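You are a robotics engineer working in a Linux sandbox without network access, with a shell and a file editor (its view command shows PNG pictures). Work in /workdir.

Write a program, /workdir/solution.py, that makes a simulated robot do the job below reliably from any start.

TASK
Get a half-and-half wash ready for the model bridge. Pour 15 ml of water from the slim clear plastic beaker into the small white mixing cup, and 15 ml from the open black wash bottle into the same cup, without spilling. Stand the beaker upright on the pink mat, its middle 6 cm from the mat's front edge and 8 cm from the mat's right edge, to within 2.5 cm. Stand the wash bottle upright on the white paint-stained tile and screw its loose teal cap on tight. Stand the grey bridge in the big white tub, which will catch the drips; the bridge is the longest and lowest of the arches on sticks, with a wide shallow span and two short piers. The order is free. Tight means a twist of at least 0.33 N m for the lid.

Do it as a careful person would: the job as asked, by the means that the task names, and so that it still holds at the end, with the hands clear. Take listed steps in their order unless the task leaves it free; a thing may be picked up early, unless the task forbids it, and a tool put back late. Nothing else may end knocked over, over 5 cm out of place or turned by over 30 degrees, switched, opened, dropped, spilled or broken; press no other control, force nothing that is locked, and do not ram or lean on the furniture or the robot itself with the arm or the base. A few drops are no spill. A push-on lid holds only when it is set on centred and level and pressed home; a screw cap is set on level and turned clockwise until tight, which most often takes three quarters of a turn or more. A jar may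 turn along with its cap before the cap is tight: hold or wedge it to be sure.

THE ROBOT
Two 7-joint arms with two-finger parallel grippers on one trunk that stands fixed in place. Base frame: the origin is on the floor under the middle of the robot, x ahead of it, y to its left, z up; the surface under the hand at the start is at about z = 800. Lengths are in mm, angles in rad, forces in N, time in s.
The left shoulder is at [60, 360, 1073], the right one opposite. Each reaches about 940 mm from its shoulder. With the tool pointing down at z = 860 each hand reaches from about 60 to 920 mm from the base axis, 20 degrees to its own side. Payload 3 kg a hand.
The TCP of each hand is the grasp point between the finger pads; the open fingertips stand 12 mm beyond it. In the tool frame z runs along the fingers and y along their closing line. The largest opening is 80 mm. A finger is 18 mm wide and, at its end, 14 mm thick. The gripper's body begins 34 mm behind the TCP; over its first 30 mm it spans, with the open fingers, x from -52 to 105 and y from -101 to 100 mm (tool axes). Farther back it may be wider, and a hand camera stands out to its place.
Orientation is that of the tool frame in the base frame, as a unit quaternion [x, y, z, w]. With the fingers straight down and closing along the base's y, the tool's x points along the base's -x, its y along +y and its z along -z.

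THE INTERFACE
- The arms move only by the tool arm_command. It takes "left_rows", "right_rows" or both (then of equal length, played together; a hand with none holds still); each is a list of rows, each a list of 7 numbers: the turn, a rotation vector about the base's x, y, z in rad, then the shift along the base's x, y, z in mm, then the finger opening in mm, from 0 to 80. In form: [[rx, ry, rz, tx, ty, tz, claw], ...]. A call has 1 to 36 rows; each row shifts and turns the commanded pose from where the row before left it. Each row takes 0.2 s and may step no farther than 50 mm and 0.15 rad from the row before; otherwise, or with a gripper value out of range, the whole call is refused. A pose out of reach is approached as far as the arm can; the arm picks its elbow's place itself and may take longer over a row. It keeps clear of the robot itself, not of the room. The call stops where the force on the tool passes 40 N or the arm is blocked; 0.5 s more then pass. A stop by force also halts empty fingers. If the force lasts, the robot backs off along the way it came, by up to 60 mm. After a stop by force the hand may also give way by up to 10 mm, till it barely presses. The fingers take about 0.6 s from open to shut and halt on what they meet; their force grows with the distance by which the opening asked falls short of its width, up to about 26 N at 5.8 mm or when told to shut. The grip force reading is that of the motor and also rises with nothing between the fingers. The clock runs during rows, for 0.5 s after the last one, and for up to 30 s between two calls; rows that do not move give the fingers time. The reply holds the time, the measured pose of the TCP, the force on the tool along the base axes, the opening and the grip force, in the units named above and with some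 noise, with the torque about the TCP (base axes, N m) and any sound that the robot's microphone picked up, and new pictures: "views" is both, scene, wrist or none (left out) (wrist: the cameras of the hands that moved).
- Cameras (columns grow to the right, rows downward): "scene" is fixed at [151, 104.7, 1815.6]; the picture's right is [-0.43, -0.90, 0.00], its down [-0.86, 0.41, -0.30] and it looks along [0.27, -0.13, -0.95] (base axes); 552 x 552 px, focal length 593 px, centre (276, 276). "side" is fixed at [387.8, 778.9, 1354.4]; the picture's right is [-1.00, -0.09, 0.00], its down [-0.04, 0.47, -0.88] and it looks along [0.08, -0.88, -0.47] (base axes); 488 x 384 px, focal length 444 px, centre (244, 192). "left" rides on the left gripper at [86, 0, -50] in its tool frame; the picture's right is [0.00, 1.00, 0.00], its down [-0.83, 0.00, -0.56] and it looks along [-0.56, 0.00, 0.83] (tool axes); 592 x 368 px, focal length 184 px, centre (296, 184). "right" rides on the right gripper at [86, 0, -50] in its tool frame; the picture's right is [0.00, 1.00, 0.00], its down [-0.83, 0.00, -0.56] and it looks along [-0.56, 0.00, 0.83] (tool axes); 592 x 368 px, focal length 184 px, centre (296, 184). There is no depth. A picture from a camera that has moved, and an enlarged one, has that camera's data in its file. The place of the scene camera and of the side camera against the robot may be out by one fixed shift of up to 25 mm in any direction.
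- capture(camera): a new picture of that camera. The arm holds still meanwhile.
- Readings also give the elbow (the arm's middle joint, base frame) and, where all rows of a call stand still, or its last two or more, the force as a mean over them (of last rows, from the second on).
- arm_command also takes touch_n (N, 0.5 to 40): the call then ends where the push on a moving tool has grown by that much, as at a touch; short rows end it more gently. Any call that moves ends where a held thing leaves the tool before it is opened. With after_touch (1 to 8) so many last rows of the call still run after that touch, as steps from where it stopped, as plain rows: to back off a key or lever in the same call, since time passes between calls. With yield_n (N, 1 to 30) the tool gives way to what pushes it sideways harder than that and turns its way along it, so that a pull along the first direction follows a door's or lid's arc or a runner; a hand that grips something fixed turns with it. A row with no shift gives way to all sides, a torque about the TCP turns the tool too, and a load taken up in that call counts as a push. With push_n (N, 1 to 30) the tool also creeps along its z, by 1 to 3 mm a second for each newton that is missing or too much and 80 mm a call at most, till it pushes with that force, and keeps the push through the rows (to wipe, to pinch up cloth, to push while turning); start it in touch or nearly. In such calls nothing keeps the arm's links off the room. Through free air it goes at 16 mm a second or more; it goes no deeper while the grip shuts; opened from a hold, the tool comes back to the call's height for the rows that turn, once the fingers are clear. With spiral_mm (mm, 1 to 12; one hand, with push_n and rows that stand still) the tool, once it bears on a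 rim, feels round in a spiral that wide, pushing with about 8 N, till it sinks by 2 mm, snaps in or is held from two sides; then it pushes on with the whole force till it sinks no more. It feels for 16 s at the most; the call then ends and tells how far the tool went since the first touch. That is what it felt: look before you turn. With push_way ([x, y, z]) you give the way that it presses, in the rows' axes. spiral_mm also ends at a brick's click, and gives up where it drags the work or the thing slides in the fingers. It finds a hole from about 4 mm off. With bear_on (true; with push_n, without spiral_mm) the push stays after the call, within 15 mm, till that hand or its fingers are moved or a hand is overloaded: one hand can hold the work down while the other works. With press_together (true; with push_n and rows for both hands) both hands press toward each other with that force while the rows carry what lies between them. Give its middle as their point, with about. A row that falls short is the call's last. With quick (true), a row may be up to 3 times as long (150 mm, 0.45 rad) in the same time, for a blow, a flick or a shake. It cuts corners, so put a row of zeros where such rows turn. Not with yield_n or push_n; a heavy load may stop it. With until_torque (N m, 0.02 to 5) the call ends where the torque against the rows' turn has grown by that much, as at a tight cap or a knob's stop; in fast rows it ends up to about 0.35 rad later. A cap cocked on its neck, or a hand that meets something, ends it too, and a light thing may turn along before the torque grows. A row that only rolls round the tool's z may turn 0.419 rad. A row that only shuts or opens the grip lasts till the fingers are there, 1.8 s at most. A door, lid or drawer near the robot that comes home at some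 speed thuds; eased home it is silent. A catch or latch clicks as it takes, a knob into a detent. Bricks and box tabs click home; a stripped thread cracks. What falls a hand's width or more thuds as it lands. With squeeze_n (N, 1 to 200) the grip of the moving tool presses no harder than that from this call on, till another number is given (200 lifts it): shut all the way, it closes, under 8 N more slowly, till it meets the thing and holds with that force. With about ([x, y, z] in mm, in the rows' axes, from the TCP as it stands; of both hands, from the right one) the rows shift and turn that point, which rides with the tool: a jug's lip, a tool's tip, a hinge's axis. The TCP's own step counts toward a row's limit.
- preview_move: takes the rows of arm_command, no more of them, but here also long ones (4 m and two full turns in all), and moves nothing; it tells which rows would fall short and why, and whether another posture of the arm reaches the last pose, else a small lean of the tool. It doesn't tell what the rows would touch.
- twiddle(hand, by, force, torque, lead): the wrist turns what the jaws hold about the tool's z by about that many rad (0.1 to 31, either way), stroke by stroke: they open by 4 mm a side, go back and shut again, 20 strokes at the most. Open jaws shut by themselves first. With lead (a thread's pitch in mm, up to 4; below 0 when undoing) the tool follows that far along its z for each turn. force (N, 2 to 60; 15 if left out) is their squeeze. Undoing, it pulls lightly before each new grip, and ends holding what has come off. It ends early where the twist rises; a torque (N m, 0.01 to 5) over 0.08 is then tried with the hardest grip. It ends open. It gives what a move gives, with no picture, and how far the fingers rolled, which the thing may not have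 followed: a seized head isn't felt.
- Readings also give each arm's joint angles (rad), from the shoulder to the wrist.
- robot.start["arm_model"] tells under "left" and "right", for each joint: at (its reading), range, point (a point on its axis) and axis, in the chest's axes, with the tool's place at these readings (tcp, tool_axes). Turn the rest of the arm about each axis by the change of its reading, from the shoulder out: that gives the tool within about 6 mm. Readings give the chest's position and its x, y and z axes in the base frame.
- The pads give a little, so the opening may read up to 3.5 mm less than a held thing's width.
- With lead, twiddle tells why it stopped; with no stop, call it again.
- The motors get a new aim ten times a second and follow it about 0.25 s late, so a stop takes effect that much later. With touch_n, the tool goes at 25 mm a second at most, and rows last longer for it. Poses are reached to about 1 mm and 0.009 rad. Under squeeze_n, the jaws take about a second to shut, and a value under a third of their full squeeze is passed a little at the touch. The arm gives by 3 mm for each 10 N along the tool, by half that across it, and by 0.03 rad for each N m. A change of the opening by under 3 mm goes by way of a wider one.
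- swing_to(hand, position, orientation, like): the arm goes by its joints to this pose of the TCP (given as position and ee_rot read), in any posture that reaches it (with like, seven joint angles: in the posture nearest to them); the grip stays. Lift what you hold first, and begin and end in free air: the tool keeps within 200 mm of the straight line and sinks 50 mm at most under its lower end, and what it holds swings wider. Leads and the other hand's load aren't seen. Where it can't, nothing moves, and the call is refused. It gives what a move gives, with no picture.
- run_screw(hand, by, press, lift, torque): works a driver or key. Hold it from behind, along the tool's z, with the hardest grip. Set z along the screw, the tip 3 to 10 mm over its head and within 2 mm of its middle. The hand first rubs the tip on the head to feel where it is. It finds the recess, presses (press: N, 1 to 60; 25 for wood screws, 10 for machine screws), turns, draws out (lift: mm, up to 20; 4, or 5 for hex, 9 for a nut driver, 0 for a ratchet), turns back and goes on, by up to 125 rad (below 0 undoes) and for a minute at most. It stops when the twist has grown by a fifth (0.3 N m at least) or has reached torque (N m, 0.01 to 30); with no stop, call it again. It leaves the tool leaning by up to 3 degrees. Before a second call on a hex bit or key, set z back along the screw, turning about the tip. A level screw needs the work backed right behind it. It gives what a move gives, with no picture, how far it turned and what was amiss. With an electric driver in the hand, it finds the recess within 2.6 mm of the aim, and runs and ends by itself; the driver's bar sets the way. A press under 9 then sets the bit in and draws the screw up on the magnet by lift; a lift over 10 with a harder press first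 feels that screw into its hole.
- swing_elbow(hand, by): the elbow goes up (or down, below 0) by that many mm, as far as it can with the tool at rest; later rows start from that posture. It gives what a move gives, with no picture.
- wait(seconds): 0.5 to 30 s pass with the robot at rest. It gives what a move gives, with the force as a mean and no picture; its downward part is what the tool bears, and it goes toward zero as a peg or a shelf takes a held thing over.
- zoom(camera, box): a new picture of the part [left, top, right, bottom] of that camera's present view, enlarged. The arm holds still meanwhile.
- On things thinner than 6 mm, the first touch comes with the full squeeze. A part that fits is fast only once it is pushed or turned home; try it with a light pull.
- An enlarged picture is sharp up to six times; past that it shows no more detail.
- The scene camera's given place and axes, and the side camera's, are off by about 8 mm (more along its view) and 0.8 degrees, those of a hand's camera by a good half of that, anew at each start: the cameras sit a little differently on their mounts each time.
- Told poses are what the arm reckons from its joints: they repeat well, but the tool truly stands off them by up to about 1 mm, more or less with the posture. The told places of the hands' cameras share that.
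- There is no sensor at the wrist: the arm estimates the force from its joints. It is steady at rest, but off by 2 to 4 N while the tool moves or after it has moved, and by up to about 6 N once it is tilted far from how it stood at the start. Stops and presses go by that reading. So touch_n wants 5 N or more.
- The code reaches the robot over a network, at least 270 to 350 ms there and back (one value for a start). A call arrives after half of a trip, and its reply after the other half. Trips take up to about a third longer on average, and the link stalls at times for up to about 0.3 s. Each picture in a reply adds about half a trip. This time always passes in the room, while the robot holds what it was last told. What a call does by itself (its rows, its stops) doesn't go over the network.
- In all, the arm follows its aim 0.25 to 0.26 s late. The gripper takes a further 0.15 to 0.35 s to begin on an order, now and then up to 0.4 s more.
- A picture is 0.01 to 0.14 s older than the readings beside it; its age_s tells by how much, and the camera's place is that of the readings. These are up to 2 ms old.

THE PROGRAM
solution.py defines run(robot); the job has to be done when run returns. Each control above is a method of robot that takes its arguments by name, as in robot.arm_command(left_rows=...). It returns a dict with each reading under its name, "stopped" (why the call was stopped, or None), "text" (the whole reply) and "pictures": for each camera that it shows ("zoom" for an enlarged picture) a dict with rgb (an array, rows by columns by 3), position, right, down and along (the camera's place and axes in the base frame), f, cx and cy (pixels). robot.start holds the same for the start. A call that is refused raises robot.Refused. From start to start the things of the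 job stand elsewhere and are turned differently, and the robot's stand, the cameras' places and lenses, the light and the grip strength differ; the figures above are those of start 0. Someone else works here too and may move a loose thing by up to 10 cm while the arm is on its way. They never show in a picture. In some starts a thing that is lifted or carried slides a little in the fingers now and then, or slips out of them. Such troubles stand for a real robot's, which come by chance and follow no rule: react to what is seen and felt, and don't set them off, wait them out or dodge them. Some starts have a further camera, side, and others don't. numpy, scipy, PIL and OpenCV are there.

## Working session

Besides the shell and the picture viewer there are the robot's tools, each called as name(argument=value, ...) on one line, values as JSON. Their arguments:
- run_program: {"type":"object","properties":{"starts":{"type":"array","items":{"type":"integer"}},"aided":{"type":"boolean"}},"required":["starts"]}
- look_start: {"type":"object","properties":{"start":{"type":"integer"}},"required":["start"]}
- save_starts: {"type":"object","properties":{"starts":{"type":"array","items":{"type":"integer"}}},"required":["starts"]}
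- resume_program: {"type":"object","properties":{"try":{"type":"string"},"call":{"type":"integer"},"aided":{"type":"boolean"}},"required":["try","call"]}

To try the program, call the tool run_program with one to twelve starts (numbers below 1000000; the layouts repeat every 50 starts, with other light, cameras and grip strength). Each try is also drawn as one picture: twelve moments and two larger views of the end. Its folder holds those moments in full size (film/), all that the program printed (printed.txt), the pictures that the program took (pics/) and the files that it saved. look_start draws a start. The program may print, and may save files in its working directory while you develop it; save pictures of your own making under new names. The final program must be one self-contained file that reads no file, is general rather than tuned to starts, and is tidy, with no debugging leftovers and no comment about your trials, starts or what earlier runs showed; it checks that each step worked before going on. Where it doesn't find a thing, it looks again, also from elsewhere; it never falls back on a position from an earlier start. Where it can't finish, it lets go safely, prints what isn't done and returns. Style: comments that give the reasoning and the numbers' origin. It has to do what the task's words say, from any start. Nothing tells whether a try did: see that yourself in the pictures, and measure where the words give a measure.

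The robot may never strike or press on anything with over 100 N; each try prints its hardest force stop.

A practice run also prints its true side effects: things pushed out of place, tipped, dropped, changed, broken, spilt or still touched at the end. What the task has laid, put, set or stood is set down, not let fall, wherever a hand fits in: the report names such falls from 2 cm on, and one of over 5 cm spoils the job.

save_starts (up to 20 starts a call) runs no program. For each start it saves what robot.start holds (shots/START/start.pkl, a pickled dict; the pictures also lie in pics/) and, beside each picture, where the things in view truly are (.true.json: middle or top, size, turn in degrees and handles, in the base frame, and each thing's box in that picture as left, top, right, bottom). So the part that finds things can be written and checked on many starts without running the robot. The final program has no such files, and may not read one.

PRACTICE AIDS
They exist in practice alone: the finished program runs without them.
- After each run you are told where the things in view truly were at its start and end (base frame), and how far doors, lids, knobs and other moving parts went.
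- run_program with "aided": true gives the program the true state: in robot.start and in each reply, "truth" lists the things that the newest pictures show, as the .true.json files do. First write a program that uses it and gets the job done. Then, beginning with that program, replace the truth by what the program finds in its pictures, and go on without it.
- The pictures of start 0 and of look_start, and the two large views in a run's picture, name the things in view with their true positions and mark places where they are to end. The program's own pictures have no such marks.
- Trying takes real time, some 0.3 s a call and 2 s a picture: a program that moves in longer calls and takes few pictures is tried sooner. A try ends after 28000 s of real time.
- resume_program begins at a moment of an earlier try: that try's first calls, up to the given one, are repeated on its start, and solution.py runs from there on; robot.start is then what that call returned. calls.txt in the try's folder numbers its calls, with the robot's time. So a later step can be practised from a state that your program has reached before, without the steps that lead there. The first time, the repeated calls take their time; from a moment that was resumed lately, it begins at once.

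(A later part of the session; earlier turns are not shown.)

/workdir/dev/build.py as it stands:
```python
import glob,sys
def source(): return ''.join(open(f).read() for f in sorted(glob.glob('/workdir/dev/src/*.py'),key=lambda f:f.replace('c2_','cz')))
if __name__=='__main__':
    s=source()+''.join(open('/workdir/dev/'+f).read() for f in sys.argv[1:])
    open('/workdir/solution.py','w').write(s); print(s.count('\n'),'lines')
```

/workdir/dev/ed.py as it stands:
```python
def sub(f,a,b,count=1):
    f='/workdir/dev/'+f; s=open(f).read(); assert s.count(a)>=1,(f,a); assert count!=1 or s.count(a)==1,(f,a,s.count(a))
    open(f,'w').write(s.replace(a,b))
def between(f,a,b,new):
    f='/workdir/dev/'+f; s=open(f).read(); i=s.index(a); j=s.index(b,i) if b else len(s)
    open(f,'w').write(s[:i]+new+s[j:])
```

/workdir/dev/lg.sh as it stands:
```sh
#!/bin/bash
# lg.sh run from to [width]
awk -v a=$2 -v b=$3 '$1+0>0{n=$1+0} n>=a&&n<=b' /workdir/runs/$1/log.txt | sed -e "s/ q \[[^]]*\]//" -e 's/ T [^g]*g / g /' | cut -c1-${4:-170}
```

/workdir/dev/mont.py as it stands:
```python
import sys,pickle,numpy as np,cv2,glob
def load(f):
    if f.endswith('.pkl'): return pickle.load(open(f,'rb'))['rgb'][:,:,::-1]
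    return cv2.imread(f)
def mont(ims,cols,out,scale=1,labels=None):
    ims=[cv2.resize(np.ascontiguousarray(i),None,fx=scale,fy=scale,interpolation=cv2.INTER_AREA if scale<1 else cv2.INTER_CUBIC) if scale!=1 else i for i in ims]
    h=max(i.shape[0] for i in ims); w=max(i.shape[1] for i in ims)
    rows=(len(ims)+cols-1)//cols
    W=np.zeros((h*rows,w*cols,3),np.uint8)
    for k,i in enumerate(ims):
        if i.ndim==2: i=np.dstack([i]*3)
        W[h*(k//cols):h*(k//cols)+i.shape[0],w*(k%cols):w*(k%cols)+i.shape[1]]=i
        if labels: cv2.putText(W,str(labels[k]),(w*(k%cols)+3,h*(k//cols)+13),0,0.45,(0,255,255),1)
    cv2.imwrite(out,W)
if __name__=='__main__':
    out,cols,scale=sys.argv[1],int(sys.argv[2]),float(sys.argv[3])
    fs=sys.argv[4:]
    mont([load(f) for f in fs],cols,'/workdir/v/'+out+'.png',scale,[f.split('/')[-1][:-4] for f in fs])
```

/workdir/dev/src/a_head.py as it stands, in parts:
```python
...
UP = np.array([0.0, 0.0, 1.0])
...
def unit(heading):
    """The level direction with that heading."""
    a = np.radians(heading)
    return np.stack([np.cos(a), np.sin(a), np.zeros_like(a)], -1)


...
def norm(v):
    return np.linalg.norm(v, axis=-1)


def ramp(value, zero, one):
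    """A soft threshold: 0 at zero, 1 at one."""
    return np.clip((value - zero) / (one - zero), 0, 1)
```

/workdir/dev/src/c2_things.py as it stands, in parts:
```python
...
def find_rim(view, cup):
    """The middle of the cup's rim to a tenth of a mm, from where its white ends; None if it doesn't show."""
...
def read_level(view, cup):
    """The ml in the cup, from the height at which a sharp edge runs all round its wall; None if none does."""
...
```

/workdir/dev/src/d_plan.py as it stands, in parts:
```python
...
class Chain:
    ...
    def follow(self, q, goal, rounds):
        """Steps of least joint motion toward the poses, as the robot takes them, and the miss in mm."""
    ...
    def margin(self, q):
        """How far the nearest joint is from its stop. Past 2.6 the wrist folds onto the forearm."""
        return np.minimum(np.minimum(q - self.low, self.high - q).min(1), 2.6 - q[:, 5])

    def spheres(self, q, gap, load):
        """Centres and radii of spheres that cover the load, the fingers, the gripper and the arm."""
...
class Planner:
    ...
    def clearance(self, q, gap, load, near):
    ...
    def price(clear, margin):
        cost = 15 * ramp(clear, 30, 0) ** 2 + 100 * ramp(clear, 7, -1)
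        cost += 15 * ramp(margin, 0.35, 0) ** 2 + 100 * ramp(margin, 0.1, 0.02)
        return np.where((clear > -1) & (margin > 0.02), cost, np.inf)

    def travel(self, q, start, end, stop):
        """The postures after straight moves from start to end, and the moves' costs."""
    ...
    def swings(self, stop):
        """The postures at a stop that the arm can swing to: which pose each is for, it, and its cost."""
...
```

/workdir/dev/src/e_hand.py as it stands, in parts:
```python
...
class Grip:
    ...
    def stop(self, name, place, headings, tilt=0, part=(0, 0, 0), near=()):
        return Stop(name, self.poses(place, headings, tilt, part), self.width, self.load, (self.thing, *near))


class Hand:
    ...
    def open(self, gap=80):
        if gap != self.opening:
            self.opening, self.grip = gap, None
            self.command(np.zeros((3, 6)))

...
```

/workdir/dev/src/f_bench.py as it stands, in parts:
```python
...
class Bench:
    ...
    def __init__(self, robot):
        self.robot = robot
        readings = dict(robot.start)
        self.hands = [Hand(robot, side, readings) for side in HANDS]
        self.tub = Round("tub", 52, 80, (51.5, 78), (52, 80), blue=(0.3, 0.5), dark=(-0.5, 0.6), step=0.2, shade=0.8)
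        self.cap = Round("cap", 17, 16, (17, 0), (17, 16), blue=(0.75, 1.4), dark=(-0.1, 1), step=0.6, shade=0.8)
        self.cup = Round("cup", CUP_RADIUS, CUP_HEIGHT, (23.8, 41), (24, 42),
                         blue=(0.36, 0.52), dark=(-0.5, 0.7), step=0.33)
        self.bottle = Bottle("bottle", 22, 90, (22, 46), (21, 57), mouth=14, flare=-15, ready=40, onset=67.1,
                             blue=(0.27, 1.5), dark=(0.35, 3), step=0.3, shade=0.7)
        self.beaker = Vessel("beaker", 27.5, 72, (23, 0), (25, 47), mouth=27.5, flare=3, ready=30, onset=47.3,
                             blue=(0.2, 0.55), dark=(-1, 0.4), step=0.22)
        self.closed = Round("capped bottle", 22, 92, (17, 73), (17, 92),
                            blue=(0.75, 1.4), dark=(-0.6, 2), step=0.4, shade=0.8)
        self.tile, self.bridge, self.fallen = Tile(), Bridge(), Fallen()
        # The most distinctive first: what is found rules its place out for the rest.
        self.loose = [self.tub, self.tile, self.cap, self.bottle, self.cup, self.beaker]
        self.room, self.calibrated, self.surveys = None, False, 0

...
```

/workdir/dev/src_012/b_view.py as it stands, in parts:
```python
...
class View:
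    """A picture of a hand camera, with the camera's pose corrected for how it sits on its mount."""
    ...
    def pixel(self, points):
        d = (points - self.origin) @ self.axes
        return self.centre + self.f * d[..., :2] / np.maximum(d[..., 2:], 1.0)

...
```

run_program(starts=[195,198,200,202,204,205,206,208], aided=true)

```text
start 195: the program ran to its end; ended at 591 s after 256 calls; force stops 0; side effects: none; picture: runs/034_start195/film.png
truly, at the start (base frame, mm): water beaker middle [543.0, -317.0, 836.0], turned 173.0 degrees; mixing cup middle [414.0, -124.0, 821.0], turned -131.0 degrees; craft mat middle [900.0, 70.0, 792.0], turned -90.0 degrees; wash bottle middle [566.0, -212.0, 845.0], turned 154.0 degrees; palette tile middle [464.0, 60.0, 803.0], turned 177.0 degrees; low model bridge arch middle [871.0, 209.0, 810.0], turned -104.0 degrees; slop tub middle [433.0, 387.0, 840.0], turned 42.0 degrees; booth fan switch middle [806.0, 192.0, 1181.0], turned to -24.0 degrees (shut -24.0, open 24.0); booth light switch middle [820.0, 138.0, 1181.0], turned to 24.0 degrees (shut -24.0, open 24.0); lid middle [420.0, 220.0, 808.0], turned -90.0 degrees; flat paintbrush middle [755.0, -290.0, 806.0], turned 86.0 degrees; right-hand stone wing wall middle [695.0, 18.0, 806.0], turned -88.0 degrees; left-hand brick wing wall middle [695.0, -124.0, 806.0], turned -87.0 degrees; left-hand brick wing wall middle [832.0, 374.0, 811.0], turned -121.0 degrees; left-hand stone wing wall middle [787.0, 435.0, 811.0], turned -85.0 degrees; mixing cup middle [810.0, -340.0, 823.0], turned -70.0 degrees
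truly, at the end (base frame, mm): water beaker middle [659.0, -319.0, 838.0], turned 128.0 degrees; mixing cup middle [414.0, -124.0, 821.0], turned -131.0 degrees; craft mat middle [900.0, 70.0, 792.0], turned -90.0 degrees; wash bottle middle [463.0, 62.0, 852.0], turned -150.0 degrees; palette tile middle [464.0, 60.0, 803.0], turned 177.0 degrees; low model bridge arch middle [457.0, 359.0, 860.0], turned 77.0 degrees; slop tub middle [435.0, 391.0, 840.0], turned 43.0 degrees
truly, parts that move: booth fan switch turns from -24 (shut) to 24 (open) degrees: -24 at the start, -24 to -24 on the way, -24 at the end; booth light switch turns from -24 (shut) to 24 (open) degrees: 24 at the start, 24 to 24 on the way, 24 at the end; top bench drawer unit drawer slides from 0 (shut) to 475 (open) mm: 0 at the start, 0 to 0 on the way, 0 at the end; airbrush trigger slides from 0 (shut) to 4 (open) mm: -0 at the start, -0 to -0 on the way, -0 at the end; small spray bottle trigger turns from 0 (shut) to 20 (open) degrees: -0 at the start, -0 to -0 on the way, -0 at the end
bo 71.2:5.4 | bo 75.4:14.0 | be 51.4:6.2 | be 55.6:12.7 | be 55.9:15.6 | Trouble: the bridge has slipped out of the fingers
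Trouble: the bridge has slipped out of the fingers

start 198: the program ran to its end; ended at 573 s after 248 calls; force stops 0; side effects: none; picture: runs/034_start198/film.png
truly, at the start (base frame, mm): water beaker middle [469.0, -429.0, 836.0], turned -62.0 degrees; mixing cup middle [445.0, -23.0, 821.0], turned 113.0 degrees; craft mat middle [800.0, 70.0, 792.0], turned -90.0 degrees; wash bottle middle [309.0, -60.0, 845.0], turned -90.0 degrees; palette tile middle [432.0, 94.0, 805.0], turned -54.0 degrees; low model bridge arch middle [772.0, 209.0, 810.0], turned -104.0 degrees; slop tub middle [361.0, 319.0, 840.0], turned -164.0 degrees; booth fan switch middle [706.0, 192.0, 1181.0], turned to -24.0 degrees (shut -24.0, open 24.0); booth light switch middle [720.0, 138.0, 1181.0], turned to 24.0 degrees (shut -24.0, open 24.0); flat paintbrush middle [655.0, -290.0, 806.0], turned 86.0 degrees; left-hand brick wing wall middle [595.0, -124.0, 806.0], turned -87.0 degrees; mixing cup middle [710.0, -340.0, 823.0], turned -70.0 degrees; right-hand brick wing wall middle [590.0, -55.0, 806.0], turned -93.0 degrees; left-hand brick wing wall middle [742.0, -138.0, 806.0], turned -92.0 degrees; lid middle [320.0, 220.0, 808.0], turned -90.0 degrees; right-hand stone wing wall middle [595.0, 18.0, 806.0], turned -88.0 degrees
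truly, at the end (base frame, mm): water beaker middle [564.0, -313.0, 838.0], turned 151.0 degrees; mixing cup middle [445.0, -23.0, 821.0], turned 113.0 degrees; craft mat middle [800.0, 70.0, 792.0], turned -90.0 degrees; wash bottle middle [431.0, 92.0, 853.0], turned -120.0 degrees; palette tile middle [432.0, 94.0, 805.0], turned -54.0 degrees; low model bridge arch middle [328.0, 286.0, 860.0], turned -2.0 degrees; slop tub middle [361.0, 319.0, 840.0], turned -164.0 degrees
truly, parts that move: booth fan switch turns from -24 (shut) to 24 (open) degrees: -24 at the start, -24 to -24 on the way, -24 at the end; booth light switch turns from -24 (shut) to 24 (open) degrees: 24 at the start, 24 to 24 on the way, 24 at the end; airbrush trigger slides from 0 (shut) to 4 (open) mm: -0 at the start, -0 to -0 on the way, -0 at the end
bo 71.2:6.4 | bo 75.4:8.4 | bo 78.4:13.9 | bo 78.1:14.4 | be 51.4:0.4 | be 58.8:14.4 | Trouble: the cap did not take the thread
Trouble: the cap is not in sight

start 200: the program ran to its end; ended at 413 s after 175 calls; force stops 0; side effects: none; picture: runs/034_start200/film.png
truly, at the start (base frame, mm): water beaker middle [335.0, -318.0, 836.0], turned 70.0 degrees; mixing cup middle [437.0, -228.0, 821.0], turned -175.0 degrees; craft mat middle [800.0, 70.0, 792.0], turned -90.0 degrees; wash bottle middle [335.0, -150.0, 845.0], turned 132.0 degrees; palette tile middle [347.0, -29.0, 803.0], turned 120.0 degrees; low model bridge arch middle [771.0, 209.0, 810.0], turned -104.0 degrees; slop tub middle [440.0, 243.0, 840.0], turned -19.0 degrees; booth fan switch middle [706.0, 192.0, 1181.0], turned to -24.0 degrees (shut -24.0, open 24.0); booth light switch middle [720.0, 138.0, 1181.0], turned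 to 24.0 degrees (shut -24.0, open 24.0); right-hand stone wing wall middle [595.0, 18.0, 806.0], turned -88.0 degrees; flat paintbrush middle [655.0, -290.0, 806.0], turned 86.0 degrees; mixing cup middle [710.0, -340.0, 823.0], turned -70.0 degrees; left-hand stone wing wall middle [739.0, 23.0, 806.0], turned -94.0 degrees; left-hand brick wing wall middle [732.0, 374.0, 811.0], turned -121.0 degrees; stone tunnel portal middle [878.0, 305.0, 833.0], turned -92.0 degrees; right-hand brick wing wall middle [590.0, -54.0, 806.0], turned -93.0 degrees
truly, at the end (base frame, mm): water beaker middle [561.0, -320.0, 838.0], turned 40.0 degrees; mixing cup middle [437.0, -228.0, 821.0], turned -175.0 degrees; craft mat middle [800.0, 70.0, 792.0], turned -90.0 degrees; wash bottle middle [347.0, -28.0, 852.0], turned -61.0 degrees; palette tile middle [347.0, -29.0, 803.0], turned 120.0 degrees; low model bridge arch middle [418.0, 271.0, 860.0], turned -103.0 degrees; slop tub middle [440.0, 238.0, 840.0], turned -18.0 degrees; sponge middle [545.0, 700.0, 816.0]; small spray bottle trigger middle [601.0, 900.0, 980.0], turned to -0.0 degrees (shut 0.0, open 20.0); small spray bottle middle [570.0, 900.0, 912.0], turned -180.0 degrees
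truly, parts that move: booth fan switch turns from -24 (shut) to 24 (open) degrees: -24 at the start, -24 to -24 on the way, -24 at the end; booth light switch turns from -24 (shut) to 24 (open) degrees: 24 at the start, 24 to 24 on the way, 24 at the end; airbrush trigger slides from 0 (shut) to 4 (open) mm: -0 at the start, -0 to -0 on the way, -0 at the end; small spray bottle trigger turns from 0 (shut) to 20 (open) degrees: -0 at the start, -0 to -0 on the way, -0 at the end
bo 71.2:6.0 | bo 75.4:15.0 | be 51.4:7.1 | be 55.3:16.8 |

start 202: the program ran to its end; ended at 415 s after 181 calls; force stops 0; side effects: none; picture: runs/034_start202/film.png
truly, at the start (base frame, mm): water beaker middle [405.0, -203.0, 836.0], turned 138.0 degrees; mixing cup middle [344.0, -345.0, 821.0], turned -110.0 degrees; craft mat middle [850.0, -30.0, 792.0], turned -90.0 degrees; wash bottle middle [375.0, -99.0, 845.0], turned -34.0 degrees; palette tile middle [466.0, 53.0, 803.0], turned -166.0 degrees; low model bridge arch middle [821.0, 109.0, 810.0], turned -104.0 degrees; slop tub middle [424.0, 275.0, 840.0], turned 176.0 degrees; lid middle [370.0, 120.0, 808.0], turned -90.0 degrees; left-hand brick wing wall middle [645.0, -224.0, 806.0], turned -87.0 degrees; flat paintbrush middle [705.0, -390.0, 806.0], turned 86.0 degrees; booth fan switch middle [756.0, 92.0, 1181.0], turned to -24.0 degrees (shut -24.0, open 24.0); right-hand brick wing wall middle [640.0, -155.0, 806.0], turned -93.0 degrees; booth light switch middle [770.0, 38.0, 1181.0], turned to 24.0 degrees (shut -24.0, open 24.0); mixing cup middle [760.0, -440.0, 823.0], turned -70.0 degrees; left-hand brick wing wall middle [792.0, -238.0, 806.0], turned -92.0 degrees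; right-hand stone wing wall middle [645.0, -82.0, 806.0], turned -88.0 degrees
truly, at the end (base frame, mm): water beaker middle [609.0, -418.0, 838.0], turned -57.0 degrees; mixing cup middle [344.0, -345.0, 821.0], turned -110.0 degrees; craft mat middle [850.0, -30.0, 792.0], turned -90.0 degrees; wash bottle middle [467.0, 51.0, 852.0], turned 0.0 degrees; palette tile middle [466.0, 53.0, 803.0], turned -166.0 degrees; low model bridge arch middle [440.0, 241.0, 859.0], turned 62.0 degrees; slop tub middle [427.0, 278.0, 840.0], turned 178.0 degrees; small spray bottle trigger middle [651.0, 800.0, 980.0], turned to -0.0 degrees (shut 0.0, open 20.0); small spray bottle middle [620.0, 800.0, 912.0], turned 180.0 degrees
truly, parts that move: booth fan switch turns from -24 (shut) to 24 (open) degrees: -24 at the start, -24 to -24 on the way, -24 at the end; booth light switch turns from -24 (shut) to 24 (open) degrees: 24 at the start, 24 to 24 on the way, 24 at the end; airbrush trigger slides from 0 (shut) to 4 (open) mm: -0 at the start, -0 to -0 on the way, -0 at the end; small spray bottle trigger turns from 0 (shut) to 20 (open) degrees: -0 at the start, -0 to -0 on the way, -0 at the end
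bo 71.2:6.0 | bo 75.4:15.8 | be 51.4:7.6 | be 55.0:14.7 |

start 204: the program ran to its end; ended at 421 s after 178 calls; force stops 0; side effects: none; picture: runs/034_start204/film.png
truly, at the start (base frame, mm): water beaker middle [449.0, -124.0, 836.0], turned -132.0 degrees; mixing cup middle [552.0, -215.0, 821.0], turned -74.0 degrees; craft mat middle [900.0, 70.0, 792.0], turned -90.0 degrees; wash bottle middle [417.0, -19.0, 845.0], turned 96.0 degrees; palette tile middle [539.0, 134.0, 803.0], turned 76.0 degrees; low model bridge arch middle [872.0, 209.0, 810.0], turned -104.0 degrees; slop tub middle [547.0, 412.0, 840.0], turned 135.0 degrees; lid middle [420.0, 220.0, 808.0], turned -90.0 degrees; booth fan switch middle [806.0, 192.0, 1181.0], turned to -24.0 degrees (shut -24.0, open 24.0); flat paintbrush middle [755.0, -290.0, 806.0], turned 86.0 degrees; booth light switch middle [820.0, 138.0, 1181.0], turned to 24.0 degrees (shut -24.0, open 24.0); left-hand brick wing wall middle [695.0, -124.0, 806.0], turned -87.0 degrees; mixing cup middle [810.0, -340.0, 823.0], turned -70.0 degrees; right-hand brick wing wall middle [690.0, -55.0, 806.0], turned -93.0 degrees; left-hand brick wing wall middle [842.0, -138.0, 806.0], turned -92.0 degrees; rinse jar middle [860.0, -470.0, 842.0], turned -90.0 degrees
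truly, at the end (base frame, mm): water beaker middle [659.0, -320.0, 838.0], turned 152.0 degrees; mixing cup middle [552.0, -215.0, 821.0], turned -74.0 degrees; craft mat middle [900.0, 70.0, 792.0], turned -90.0 degrees; wash bottle middle [537.0, 134.0, 852.0], turned 140.0 degrees; palette tile middle [539.0, 134.0, 803.0], turned 76.0 degrees; low model bridge arch middle [533.0, 455.0, 860.0], turned -120.0 degrees; slop tub middle [547.0, 412.0, 840.0], turned 136.0 degrees
truly, parts that move: booth fan switch turns from -24 (shut) to 24 (open) degrees: -24 at the start, -24 to -24 on the way, -24 at the end; booth light switch turns from -24 (shut) to 24 (open) degrees: 24 at the start, 24 to 24 on the way, 24 at the end; airbrush trigger slides from 0 (shut) to 4 (open) mm: -0 at the start, -0 to -0 on the way, -0 at the end
bo 71.2:5.2 | bo 75.5:15.0 | be 51.4:6.6 | be 55.5:17.1 |

start 205: the program ran to its end; ended at 426 s after 181 calls; force stops 0; side effects: none; picture: runs/034_start205/film.png
truly, at the start (base frame, mm): water beaker middle [393.0, -92.0, 836.0], turned 89.0 degrees; mixing cup middle [415.0, -283.0, 821.0], turned 15.0 degrees; craft mat middle [850.0, 20.0, 792.0], turned -90.0 degrees; wash bottle middle [531.0, 191.0, 845.0], turned -9.0 degrees; palette tile middle [395.0, 36.0, 803.0], turned -151.0 degrees; low model bridge arch middle [821.0, 159.0, 810.0], turned -104.0 degrees; slop tub middle [346.0, 346.0, 840.0], turned 79.0 degrees; booth fan switch middle [756.0, 142.0, 1181.0], turned to -24.0 degrees (shut -24.0, open 24.0); left-hand brick wing wall middle [645.0, -174.0, 806.0], turned -87.0 degrees; booth light switch middle [770.0, 88.0, 1181.0], turned to 24.0 degrees (shut -24.0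, open 24.0); right-hand brick wing wall middle [640.0, -105.0, 806.0], turned -93.0 degrees; flat paintbrush middle [705.0, -340.0, 806.0], turned 86.0 degrees; lid middle [370.0, 170.0, 808.0], turned -90.0 degrees; left-hand brick wing wall middle [792.0, -188.0, 806.0], turned -92.0 degrees; mixing cup middle [760.0, -390.0, 823.0], turned -70.0 degrees; right-hand stone wing wall middle [645.0, -32.0, 806.0], turned -88.0 degrees
truly, at the end (base frame, mm): water beaker middle [611.0, -371.0, 838.0], turned 180.0 degrees; mixing cup middle [415.0, -283.0, 821.0], turned 15.0 degrees; craft mat middle [850.0, 20.0, 792.0], turned -90.0 degrees; wash bottle middle [393.0, 38.0, 852.0], turned 104.0 degrees; palette tile middle [395.0, 36.0, 803.0], turned -151.0 degrees; low model bridge arch middle [310.0, 324.0, 860.0], turned -16.0 degrees; slop tub middle [346.0, 346.0, 840.0], turned 79.0 degrees; sponge middle [595.0, 650.0, 816.0]
truly, parts that move: booth fan switch turns from -24 (shut) to 24 (open) degrees: -24 at the start, -24 to -24 on the way, -24 at the end; booth light switch turns from -24 (shut) to 24 (open) degrees: 24 at the start, 24 to 24 on the way, 24 at the end; airbrush trigger slides from 0 (shut) to 4 (open) mm: -0 at the start, -0 to -0 on the way, -0 at the end; small spray bottle trigger turns from 0 (shut) to 20 (open) degrees: -0 at the start, -0 to -0 on the way, -0 at the end
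bo 71.2:6.8 | bo 75.3:13.3 | bo 75.2:15.1 | be 51.4:8.1 | be 54.8:14.3 |

start 206: the program ran to its end; ended at 241 s after 103 calls; force stops 0; side effects: none; picture: runs/034_start206/film.png
truly, at the start (base frame, mm): water beaker middle [442.0, -125.0, 836.0], turned 78.0 degrees; mixing cup middle [379.0, -287.0, 821.0], turned -20.0 degrees; craft mat middle [900.0, 20.0, 792.0], turned -90.0 degrees; wash bottle middle [555.0, -75.0, 845.0], turned -109.0 degrees; palette tile middle [467.0, 88.0, 803.0], turned -92.0 degrees; low model bridge arch middle [871.0, 159.0, 810.0], turned -104.0 degrees; slop tub middle [519.0, 403.0, 840.0], turned 27.0 degrees; booth fan switch middle [806.0, 142.0, 1181.0], turned to -24.0 degrees (shut -24.0, open 24.0); booth light switch middle [820.0, 88.0, 1181.0], turned to 24.0 degrees (shut -24.0, open 24.0); left-hand brick wing wall middle [695.0, -174.0, 806.0], turned -87.0 degrees; flat paintbrush middle [755.0, -340.0, 806.0], turned 86.0 degrees; lid middle [420.0, 170.0, 808.0], turned -90.0 degrees; right-hand brick wing wall middle [690.0, -104.0, 806.0], turned -93.0 degrees; mixing cup middle [810.0, -390.0, 823.0], turned -70.0 degrees; left-hand brick wing wall middle [842.0, -188.0, 806.0], turned -92.0 degrees; right-hand stone wing wall middle [695.0, -32.0, 806.0], turned -88.0 degrees
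truly, at the end (base frame, mm): water beaker middle [659.0, -371.0, 838.0], turned -117.0 degrees; mixing cup middle [379.0, -287.0, 821.0], turned -20.0 degrees; craft mat middle [900.0, 20.0, 792.0], turned -90.0 degrees; wash bottle middle [527.0, -228.0, 845.0], turned -50.0 degrees; palette tile middle [467.0, 88.0, 803.0], turned -92.0 degrees; low model bridge arch middle [871.0, 159.0, 810.0], turned -104.0 degrees; slop tub middle [519.0, 403.0, 840.0], turned 27.0 degrees; lid middle [576.0, -245.0, 808.0], turned -50.0 degrees; left-hand brick wing wall middle [695.0, -174.0, 806.0], turned -87.0 degrees; flat paintbrush middle [755.0, -340.0, 806.0], turned 86.0 degrees; right-hand brick wing wall middle [690.0, -104.0, 806.0], turned -93.0 degrees; right-hand stone wing wall middle [695.0, -32.0, 806.0], turned -88.0 degrees; mixing cup middle [810.0, -390.0, 823.0], turned -70.0 degrees; left-hand brick wing wall middle [842.0, -188.0, 806.0], turned -92.0 degrees; right-hand stone wing wall middle [840.0, -123.0, 806.0], turned -87.0 degrees; left-hand stone wing wall middle [839.0, -27.0, 806.0], turned -94.0 degrees
truly, parts that move: booth fan switch turns from -24 (shut) to 24 (open) degrees: -24 at the start, -24 to -24 on the way, -24 at the end; booth light switch turns from -24 (shut) to 24 (open) degrees: 24 at the start, 24 to 24 on the way, 24 at the end; airbrush trigger slides from 0 (shut) to 4 (open) mm: -0 at the start, -0 to -0 on the way, -0 at the end; top bench drawer unit drawer slides from 0 (shut) to 475 (open) mm: 0 at the start, 0 to 0 on the way, 0 at the end
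bo 71.2:7.4 | bo 74.9:13.9 | bo 74.5:14.4 | be 51.4:6.9 | be 55.4:18.1 | Trouble: the left hand did not get where it was sent
Giving up: the left hand has no clear way to its stop 'above'
Not done: cap the bottle and stand it on the tile
Not done: stand the bridge in the tub

start 208: the program ran to its end; ended at 494 s after 221 calls; force stops 0; side effects: none; picture: runs/034_start208/film.png
truly, at the start (base frame, mm): water beaker middle [564.0, -507.0, 836.0], turned -122.0 degrees; mixing cup middle [488.0, -134.0, 821.0], turned -47.0 degrees; craft mat middle [850.0, 20.0, 792.0], turned -90.0 degrees; wash bottle middle [331.0, 71.0, 845.0], turned -24.0 degrees; palette tile middle [491.0, 160.0, 805.0], turned -167.0 degrees; low model bridge arch middle [821.0, 159.0, 810.0], turned -104.0 degrees; slop tub middle [434.0, 320.0, 840.0], turned -87.0 degrees; booth fan switch middle [756.0, 142.0, 1181.0], turned to -24.0 degrees (shut -24.0, open 24.0); booth light switch middle [770.0, 88.0, 1181.0], turned to 24.0 degrees (shut -24.0, open 24.0); airbrush trigger middle [667.0, 550.0, 893.0], slid to -0.0 (shut 0.0, open 4.0); left-hand brick wing wall middle [645.0, -174.0, 806.0], turned -87.0 degrees; right-hand brick wing wall middle [640.0, -105.0, 806.0], turned -93.0 degrees; left-hand stone wing wall middle [737.0, 385.0, 811.0], turned -85.0 degrees; airbrush middle [673.0, 550.0, 842.0], turned -90.0 degrees; flat paintbrush middle [705.0, -340.0, 806.0], turned 86.0 degrees; right-hand stone wing wall middle [645.0, -32.0, 806.0], turned -88.0 degrees
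truly, at the end (base frame, mm): water beaker middle [608.0, -369.0, 838.0], turned 58.0 degrees; mixing cup middle [488.0, -134.0, 821.0], turned -47.0 degrees; craft mat middle [850.0, 20.0, 792.0], turned -90.0 degrees; wash bottle middle [490.0, 160.0, 853.0], turned 44.0 degrees; palette tile middle [491.0, 160.0, 804.0], turned -167.0 degrees; low model bridge arch middle [355.0, 286.0, 860.0], turned -60.0 degrees; slop tub middle [398.0, 277.0, 840.0], turned -87.0 degrees; sponge middle [595.0, 650.0, 816.0]
truly, parts that move: booth fan switch turns from -24 (shut) to 24 (open) degrees: -24 at the start, -24 to -24 on the way, -24 at the end; booth light switch turns from -24 (shut) to 24 (open) degrees: 24 at the start, 24 to 24 on the way, 24 at the end; airbrush trigger slides from 0 (shut) to 4 (open) mm: -0 at the start, -0 to -0 on the way, -0 at the end; second bench drawer unit drawer slides from 0 (shut) to 475 (open) mm: 0 at the start, 0 to 0 on the way, 0 at the end
bo 71.2:5.8 | bo 75.4:14.5 | be 51.4:6.8 | be 55.4:15.2 | Trouble: the tub is not where it was
```

```bash
cd /workdir/dev; python3 zl.py '034*'; awk '$1+0>0{n=$1+0} n>=78' ../runs/034_start206/log.txt | sed -e 's/ T [^g]*g / g /' | cut -c1-200; for s in 200 202 204 205 206 208 195 198; do echo -n "$s: "; grep close_up ../runs/034_start$s/log.txt | cut -d' ' -f1 | tr '\n' ' '; done
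```

```text
034_start195 44.9 36.4 r 24.9 24.6 -> 16.4 ml ['75.4:14.0'] ['51.4:6.2', '55.6:12.7', '55.9:15.6']
034_start198 51.5 32.8 r 25.3 24.3 -> 36.1 ml ['78.1:14.4'] ['51.4:0.4', '58.8:14.4']
034_start200 42.8 36.7 r 24.9 25.0 -> 11.9 ml ['75.4:15.0'] ['51.4:7.1', '55.3:16.8']
034_start202 55.0 37.5 r 24.4 24.4 -> 32.7 ml ['75.4:15.8'] ['51.4:7.6', '55.0:14.7']
034_start204 47.0 36.2 r 25.3 25.0 -> 21.5 ml ['75.5:15.0'] ['51.4:6.6', '55.5:17.1']
034_start205 44.8 44.6 r 25.3 24.7 -> 0.4 ml ['75.2:15.1'] ['51.4:8.1', '54.8:14.3']
034_start206 45.1 36.7 r 24.8 24.5 -> 16.0 ml ['74.5:14.4'] ['51.4:6.9', '55.4:18.1']
034_start208 45.0 37.0 r 24.9 24.7 -> 15.5 ml ['75.4:14.5'] ['51.4:6.8', '55.4:15.2']
78 pour_water/pour/go r 179.8 [416.1, -324.2, 959.4] q [-1.62, -1.15, 1.36, 2.43, 1.07, 1.94, -0.13] F [-2.1, 1.9, -0.9] g 53.5 41.1  BEAKER[ 420 -328  941]-24.0/30
79 pour_water/pour/go r 182.2 [420.6, -328.3, 960.8] q [-2.05, -0.94, 1.68, 2.16, 0.91, 2.24, -0.17] F [-1.7, 2.0, -0.2] g 53.5 41.2  BEAKER[ 418 -325  942]-27.0/0
    plan right ['above'] 5 0.1s [[45.0, 62.0]]
80 pour_water/set_down/go r 186.6 [655.7, -373.3, 961.6] q [-2.03, -0.95, 1.69, 2.32, 2.17, 1.56, 1.02] F [-2.3, 0.3, -1.0] g 53.5 40.7  BEAKER[ 659 -371  943]-117.0/0
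81 pour_water/set_down/lower r 193.2 [656.5, -373.6, 857.5] q [-2.18, -1.05, 1.94, 2.27, 2.33, 1.57, 0.89] F [2.0, 1.4, 0.2] g 53.5 40.6 stopped in row 29 (right hand): touch BEAKER[ 659 -371  838]-11
82 pour_water/set_down/open r 195.0 [656.5, -373.6, 857.4] q [-2.18, -1.05, 1.94, 2.27, 2.33, 1.57, 0.89] F [1.7, 1.8, -0.3] g 79.6 0.0  BEAKER[ 659 -371  838]-117.0/0
83 pour_water/set_down/go r 197.0 [656.4, -372.7, 961.6] q [-2.04, -0.94, 1.69, 2.31, 2.15, 1.56, 1.02] F [-0.1, 2.2, -1.0] g 79.6 0.0 
84 pour_water/look/picture r 
    search beaker 1 25 [ 659.2 -371.9  802. ] 0 0.94 err [ 0.2 -0.9]
    plan right ['home'] 3 0.1s [[60.0, 10.0]]
85 park/swing/swing r 201.2 [250.2, -680.7, 1099.5] q [-1.14, -0.51, 0.03, 2.48, 0.17, 1.26, 0.92] F [0.7, 1.8, 1.3] g 79.6 0.0 
-- pour_water 86 201.2
-- stand_beaker 86 201.2
    plan left ['hover', 'sight', 'meet', 'view'] 35 2.7s [[120.0, 0.0], [165.0, 0.0], [120.0, 0.0], [15.0, 0.0]]
87 take/swing/swing l 206.5 [450.2, 116.8, 939.8] q [0.22, -0.06, 0.34, 2.51, 0.03, 0.68, -0.51] F [0.7, -1.2, -0.4] g 80.0 0.0 
88 fetch/take/open l 208.2 [450.1, 117.4, 939.4] q [0.22, -0.06, 0.34, 2.52, 0.03, 0.68, -0.52] F [1.0, -1.0, 0.4] g 61.9 0.0 
89 fetch/take/go l 209.6 [450.1, 117.4, 939.4] q [0.22, -0.06, 0.34, 2.52, 0.03, 0.68, -0.52] F [0.9, -1.1, 0.6] g 61.9 0.1 
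90 take/look/picture l 
    search cap 1 25 [419.7 169.4 800. ] 0 1.00 err [-0.3 -0.6]
    search tile 1 25 [466.5  87.8 800. ] -2 1.00 err [-0.5 -0.2]
91 fetch/take/go l 211.7 [447.1, 121.5, 890.0] q [0.21, 0.06, 0.34, 2.55, -0.03, 0.54, -0.47] F [2.2, -0.7, 0.2] g 61.9 0.0 
92 take/look/picture l 
    search cap 1 25 [419.7 170.3 800. ] 0 1.00 err [-0.3  0.3]
93 fetch/take/go l 214.7 [419.6, 170.6, 814.5] q [0.2, 0.18, 0.25, 2.69, -0.19, 0.28, -0.42] F [0.4, -2.8, 0.3] g 61.9 0.1 
94 fetch/take/shut l 216.7 [419.7, 170.6, 814.6] q [0.2, 0.18, 0.25, 2.69, -0.19, 0.28, -0.42] F [0.5, -2.4, -0.4] g 32.5 41.2 
95 fetch/take/go l 219.3 [419.6, 170.8, 938.7] q [0.19, -0.21, 0.3, 2.68, 0.11, 0.66, -0.64] F [1.3, -2.4, -1.9] g 32.5 41.0  CAP[420 170 932]-90.0/1
    plan left ['sight', 'meet'] 19 0.2s [[165.0, 0.0], [120.0, 0.0]]
96 close_bottle/start_thread/go l 223.2 [590.7, -242.9, 939.2] q [0.78, 1.24, 0.29, 0.43, -0.27, 1.48, 0.61] F [-2.0, -2.6, -0.7] g 32.5 41.4  CAP[ 591 -243  933]-46.0/0
97 close_bottle/start_thread/go l 224.1 [591.0, -242.9, 939.7] q [0.78, 1.24, 0.29, 0.43, -0.27, 1.48, 0.61] F [-0.7, -2.8, 0.5] g 32.5 40.4 
98 recover/go l 225.9 [589.1, -241.4, 959.8] q [0.8, 1.2, 0.2, 0.45, -0.19, 1.5, 0.59] F [1.5, -1.7, 0.6] g 32.5 40.7  CAP[ 589 -242  953]-46.0/0
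    plan left ['above'] inf 0.0s None
99 let_go/lower l 230.7 [589.1, -241.2, 884.1] q [0.8, 1.15, 0.13, 0.73, -0.12, 1.27, 0.59] F [2.3, 0.1, -1.2] g 32.5 41.2  CAP[ 589 -242  878]-46.0/0
100 let_go/lower l 234.8 [588.5, -241.1, 827.8] q [0.8, 1.24, 0.12, 0.72, -0.12, 1.2, 0.59] F [-0.2, -1.4, 0.6] g 32.5 41.4 stopped in row 16 (left hand): touch CAP[ 589 -241  821]-46.0/0
101 let_go/open l 237.1 [588.7, -241.4, 828.2] q [0.8, 1.24, 0.12, 0.71, -0.12, 1.2, 0.59] F [1.4, -2.6, -0.1] g 79.8 0.1  CAP[ 576 -245  808]-50.0/0
102 let_go/go l 239.1 [588.8, -241.1, 959.2] q [0.82, 1.2, 0.12, 0.45, -0.11, 1.5, 0.58] F [-0.5, -3.9, -2.1] g 79.8 0.1 
103 let_go/go r 240.5 [249.8, -680.2, 1099.9] q [-1.14, -0.51, 0.03, 2.48, 0.17, 1.27, 0.92] F [-0.9, 0.8, 1.2] g 79.6 0.1 
200: 41 44 67 70 202: 42 45 70 73 204: 42 45 69 72 205: 42 45 48 72 75 206: 43 46 49 74 77 208: 42 45 69 72 195: 41 44 67 70 73 198: 42 45 48 51 74 77 
```

```bash
cd /workdir/dev; cat > e12.py <<'E'
from ed import *
f='src/d_plan.py'
between(f,'    def margin(self','    def spheres(','''    def margin(self, q):
        """How far the nearest joint is from its stop. Past 2.6 the wrist folds up; at 0.6 the elbow is stretched."""
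        return np.c_[q - self.low, self.high - q, 2.6 - q[:, 5], q[:, 3] - 0.6].min(1)

''')
between(f,'    def travel(self','    def swings(','''    def travel(self, q, start, end, stop):
        """The postures after straight moves from start to end, and the moves' costs."""
        q, way = q.copy(), end - start
        steps = np.ceil(np.maximum(norm(way[:, :3]) / 25, norm(way[:, 3:]) / 10) + 1e-6)
        room = np.c_[self.clearance(q, *stop[2:]), self.chain.margin(q)]
        least, haste = np.full(room.shape, 1000.0), np.zeros(len(q))
        for k in range(1, int(steps.max()) + 1):
            on = np.flatnonzero((k <= steps) & np.isfinite(self.price(*least.T)))
            if not len(on):
                break
            new, miss = self.chain.follow(q[on], start[on] + way[on] * (k / steps[on])[:, None], 2)
            haste[on] = np.maximum(haste[on], np.abs(new - q[on]).max(1))      # grows near a singularity
            now = np.c_[self.clearance(new, *stop[2:]), self.chain.margin(new)]
            leaving = (now > room[on]) & (k < steps[on])[:, None]              # a way out of a tight place is free
            least[on] = np.where(leaving, least[on], np.minimum(least[on], now))
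            least[on, 1] *= (miss < 25) & (haste[on] < 0.65)
            q[on], room[on] = new, now
        return q, 0.25 * steps + 15 * ramp(haste, 0.25, 0.65) ** 2 + self.price(*least.T)

''')
E
python3 e12.py; cat > uw.py <<'E'
import pickle,glob,sys
from build import source
exec(source())
from mont import mont
ims=[];tags=[]
for tag in sys.argv[1:]:
    s,n=tag.split('/'); P=pickle.load(open(sorted(glob.glob('../runs/*%s/p%s.pkl'%(s,n)))[-1],'rb'))
    v=View(P,P['mount'],P['wood'],P['state'][P['side']+'_finger_gap'])
    class C: place=P['known']['cup'][0]
    rim=find_rim(v,C); ml=read_level(v,C); z=np.arange(46,18,-.1)[:,None,None]
    uv=v.pixel(rim+(z-42)*UP+(16+z/7)*unit(np.arange(0,360,1.2))).astype(np.float32)
    im=cv2.remap(P['rgb'],uv,None,cv2.INTER_CUBIC)[:,:,::-1].copy(); im=np.uint8(255*(im/255)**.6)
    lv=3.5+(-.8365+np.sqrt(.8365**2+4*.01235*ml))/(2*.01235); y=int((46-lv)*10); im[y,::6]=(0,0,255)
    for t in range(20,46,2): im[(46-t)*10,:5+8*(t%10==0)]=(0,255,0)
    ims.append(im); tags.append('%s %.1f z%.1f rimz%.1f'%(tag,ml,lv,rim[2]-842))
mont(ims,5,'../v/p.png',1,tags)
E
python3 uw.py 200/070 202/073 204/072 205/075 206/077 208/072 195/070 195/073 198/077 206/074
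```

```text
(no output)
```

View /workdir/v/p.png

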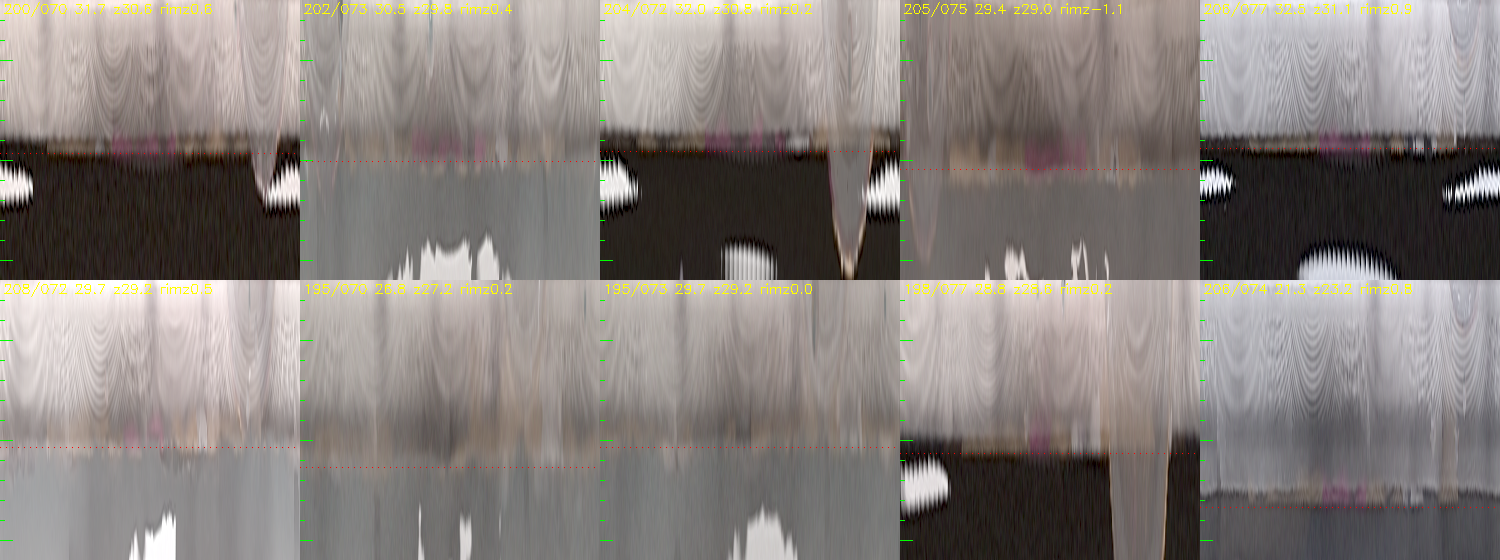

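```bash
cd /workdir/dev; sed -i 's/onset=47.3/onset=46.8/' src/f_bench.py; grep "bridge" ../runs/034_start195/log.txt | grep -v "search\|picture\|swing" | sed -e "s/ q \[[^]]*\]//" -e 's/ T [^g]*g / g /' | grep "BRIDGE\|shut\|stopped" | cut -c1-190; echo; n=$(grep -m1 "seat" ../runs/034_start198/log.txt | cut -d' ' -f1); bash lg.sh 034_start198 $((n-3)) $((n+17)) 190; grep "search cap" ../runs/034_start198/log.txt
```

```text
155 draw_bridge_out/take/shut l 349.0 [897.5, 241.3, 823.2] F [0.0, 0.1, -1.6] g 25.9 30.8 
156 draw_bridge_out/take/go l 350.7 [897.7, 241.5, 853.1] F [-0.5, -0.1, -1.6] g 0.0 23.7  BRIDGE[870 212 810]-104.0/5
192 draw_bridge_out/take/shut l 439.9 [896.6, 242.9, 823.3] F [0.9, -0.6, -2.5] g 25.9 31.3 
193 draw_bridge_out/take/go l 441.5 [897.1, 243.0, 852.9] F [1.0, 0.5, 0.6] g 0.0 21.8  BRIDGE[869 213 810]-105.0/5
229 draw_bridge_out/take/shut l 528.6 [895.9, 244.3, 822.8] F [0.4, -1.0, -0.6] g 25.9 31.2 
230 draw_bridge_out/take/go l 530.2 [896.2, 244.8, 853.1] F [0.2, 0.3, -2.2] g 25.9 30.5  BRIDGE[869 214 840]-105.0/5
231 draw_bridge_out/set_down/go l 533.1 [685.5, 258.2, 853.6] F [0.7, 0.4, -1.4] g 25.9 31.2  BRIDGE[677 219 840]-76.0/5
232 draw_bridge_out/set_down/lower l 536.0 [685.8, 257.5, 822.8] F [0.8, -0.8, 0.5] g 25.9 31.2 stopped in row 10 (left hand): touch BRIDGE[677 218 810]-75.0/5
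245 stand_bridge/take/shut l 560.5 [698.8, 259.8, 822.9] F [1.7, -0.1, -1.4] g 57.0 30.9  BRIDGE[679 218 810]-76.0/5
246 stand_bridge/take/go l 562.7 [699.3, 259.5, 902.8] F [-1.0, 0.0, -2.5] g 57.0 30.9  BRIDGE[679 218 890]-76.0/6
247 stand_bridge/go l 566.9 [536.9, 302.5, 956.3] F [0.9, 0.9, -0.5] g 57.0 30.7  BRIDGE[492 311 943]-150.0/5
249 stand_bridge/go l 573.7 [424.0, 357.5, 1006.9] F [0.5, -0.2, -2.6] g 57.0 30.9  BRIDGE[455 357 970]74.0/58
251 stand_bridge/lower l 581.2 [424.5, 356.5, 897.8] F [1.0, -1.3, -1.1] g 57.0 31.0 stopped in row 30 (left hand): touch BRIDGE[455 360 863]75.0/51 TUB[434 390 840]43.0/0
252 stand_bridge/open l 583.0 [424.0, 357.6, 898.0] F [1.2, -1.8, -1.4] g 80.1 0.1  BRIDGE[457 359 860]77.0/50

110 fetch/take/go l 262.4 [282.7, 57.3, 939.9] F [1.9, -1.1, 0.4] g 32.5 38.5  CAP[282  58 933]-60.0/0
    plan left ['sight', 'meet'] 17 0.3s [[180.0, 0.0], [120.0, 0.0]]
111 close_bottle/start_thread/go l 265.7 [366.2, -74.4, 939.2] F [-1.5, -1.8, -0.7] g 32.5 38.0  CAP[364 -75 933]0.0/0
112 start_thread/look/picture l  HELD [2.2 0.6 0.3] tilt 0/0
    search bottle 1 25 [299.3 -78.1 800. ] 0 1.00 err [ 1.3 -1.1]
113 start_thread/seat/go l 268.0 [299.1, -77.0, 921.2] F [0.8, 0.6, -1.0] g 32.5 38.3  CAP[297 -77 915]0.0/0
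114 start_thread/seat/go l 270.0 [290.0, -78.0, 916.5] F [0.1, 1.5, 0.8] g 32.5 37.2  CAP[290 -78 906]0.0/16
115 close_bottle/start_thread/seat l 274.6 [300.4, -78.4, 908.3] F [-1.1, 1.2, 14.5] g 32.5 37.1  BOTTLE[300 -78 845]-75.0/2 CAP[298 -79 898]0.0/1
116 start_thread/seat/lower l 276.0 [299.5, -77.5, 907.6] F [-0.5, 0.7, 0.9] g 32.5 38.0 stopped in row 3 (left hand): touch BOTTLE[299 -77 845]-75.0/0 CAP[297 -78 898]0.0/2
117 close_bottle/start_thread/turn l 278.9 [299.7, -79.2, 907.5] F [0.1, -1.8, 7.3] g 32.5 37.5  BOTTLE[299 -81 845]156.0/0 CAP[300 -79 897]-135.0/2
118 close_bottle/start_thread/go l 280.8 [299.0, -77.4, 923.8] F [-0.6, -2.5, 2.4] g 32.5 37.2  CAP[299 -77 914]-135.0/2
119 close_bottle/start_thread/go l 282.2 [300.3, -79.7, 928.3] F [-1.1, -2.7, 1.3] g 32.5 37.5  CAP[301 -79 918]-135.0/2
120 close_bottle/start_thread/go l 284.2 [296.3, -74.7, 998.3] F [1.3, 0.3, 0.0] g 32.5 37.3  CAP[297 -74 988]-135.0/2
121 close_bottle/start_thread/go l 286.2 [253.3, -117.4, 998.5] F [0.4, 0.4, 0.4] g 32.5 38.0  CAP[ 254 -117  988]-135.0/1
122 close_bottle/start_thread/picture l  HELD [  57.1   -6.1 -105.4] tilt 0/-0
    search bottle 1 81 [300.6 -82.2 800. ] 0 1.00 err [ 1.6 -1.2]
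123 recover/go l 288.1 [253.1, -117.5, 998.4] F [0.2, 0.4, 0.3] g 32.5 37.7 
    plan left ['above'] 4 0.1s [[15.0, 0.0]]
124 recover/set_down/go l 290.8 [415.8, -165.2, 919.3] F [-0.9, -1.2, 0.0] g 32.5 37.7  CAP[ 417 -165  909]-165.0/2
125 recover/set_down/lower l 297.3 [416.5, -165.5, 818.6] F [-0.5, -0.8, 0.4] g 32.5 37.9 stopped in row 28 (left hand): touch CAP[ 417 -166  809]-165.0/2
126 recover/set_down/open l 299.1 [416.1, -165.1, 818.6] F [-1.4, -1.2, 0.1] g 62.4 0.2  CAP[ 417 -165  808]-165.0/0
127 recover/set_down/go l 301.1 [415.9, -165.1, 919.1] F [0.1, -0.4, 0.3] g 62.4 0.1 
128 recover/open l 302.9 [415.9, -165.1, 919.0] F [0.2, -0.7, 0.5] g 80.1 0.1 
    plan left ['home'] 6 0.1s [[120.0, 10.0]]
129 park/swing/swing l 305.6 [523.2, 361.2, 1224.9] F [0.0, -1.0, 2.1] g 80.1 0.1 
130 park/swing/swing l 308.3 [250.5, 680.3, 1100.0] F [-0.8, 0.7, 0.0] g 80.1 0.1 
    plan left [0, 1, 2, 3] 12 0.3s [[180.0, 10.0], [100.0, 15.0], [260.0, 22.0], [170.0, 12.0]]
    search cap 10 34271 [320.8 219.5 800. ] 0 0.99 err [ 0.8 -0.5]
    search cap 1 25 [319.9 219.7 800. ] 0 1.00 err [-0.1 -0.3]
    search cap 1 25 [319.5 221.9 800. ] 0 0.94 err [-0.5  1.9]
    search cap 1 25 [283.   57.4 800. ] 0 1.00 err [ 1.  -0.6]
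    search cap 1 25 [282.8  57.6 800. ] 0 1.00 err [ 0.8 -0.4]
    search cap 8 34272 [ 417.9 -165.4  800. ] 0 1.00 err [ 0.9 -0.4]
    search cap 1 25 [ 417.9 -165.9  800. ] 0 1.00 err [ 0.9 -0.9]
    search cap 1 25 [ 417.9 -165.9  800. ] 0 1.00 err [ 0.9 -0.9]
    search capped bottle 1 25 [431.3  92.1 807. ] 0 0.79 err [0.3 0.1]
```

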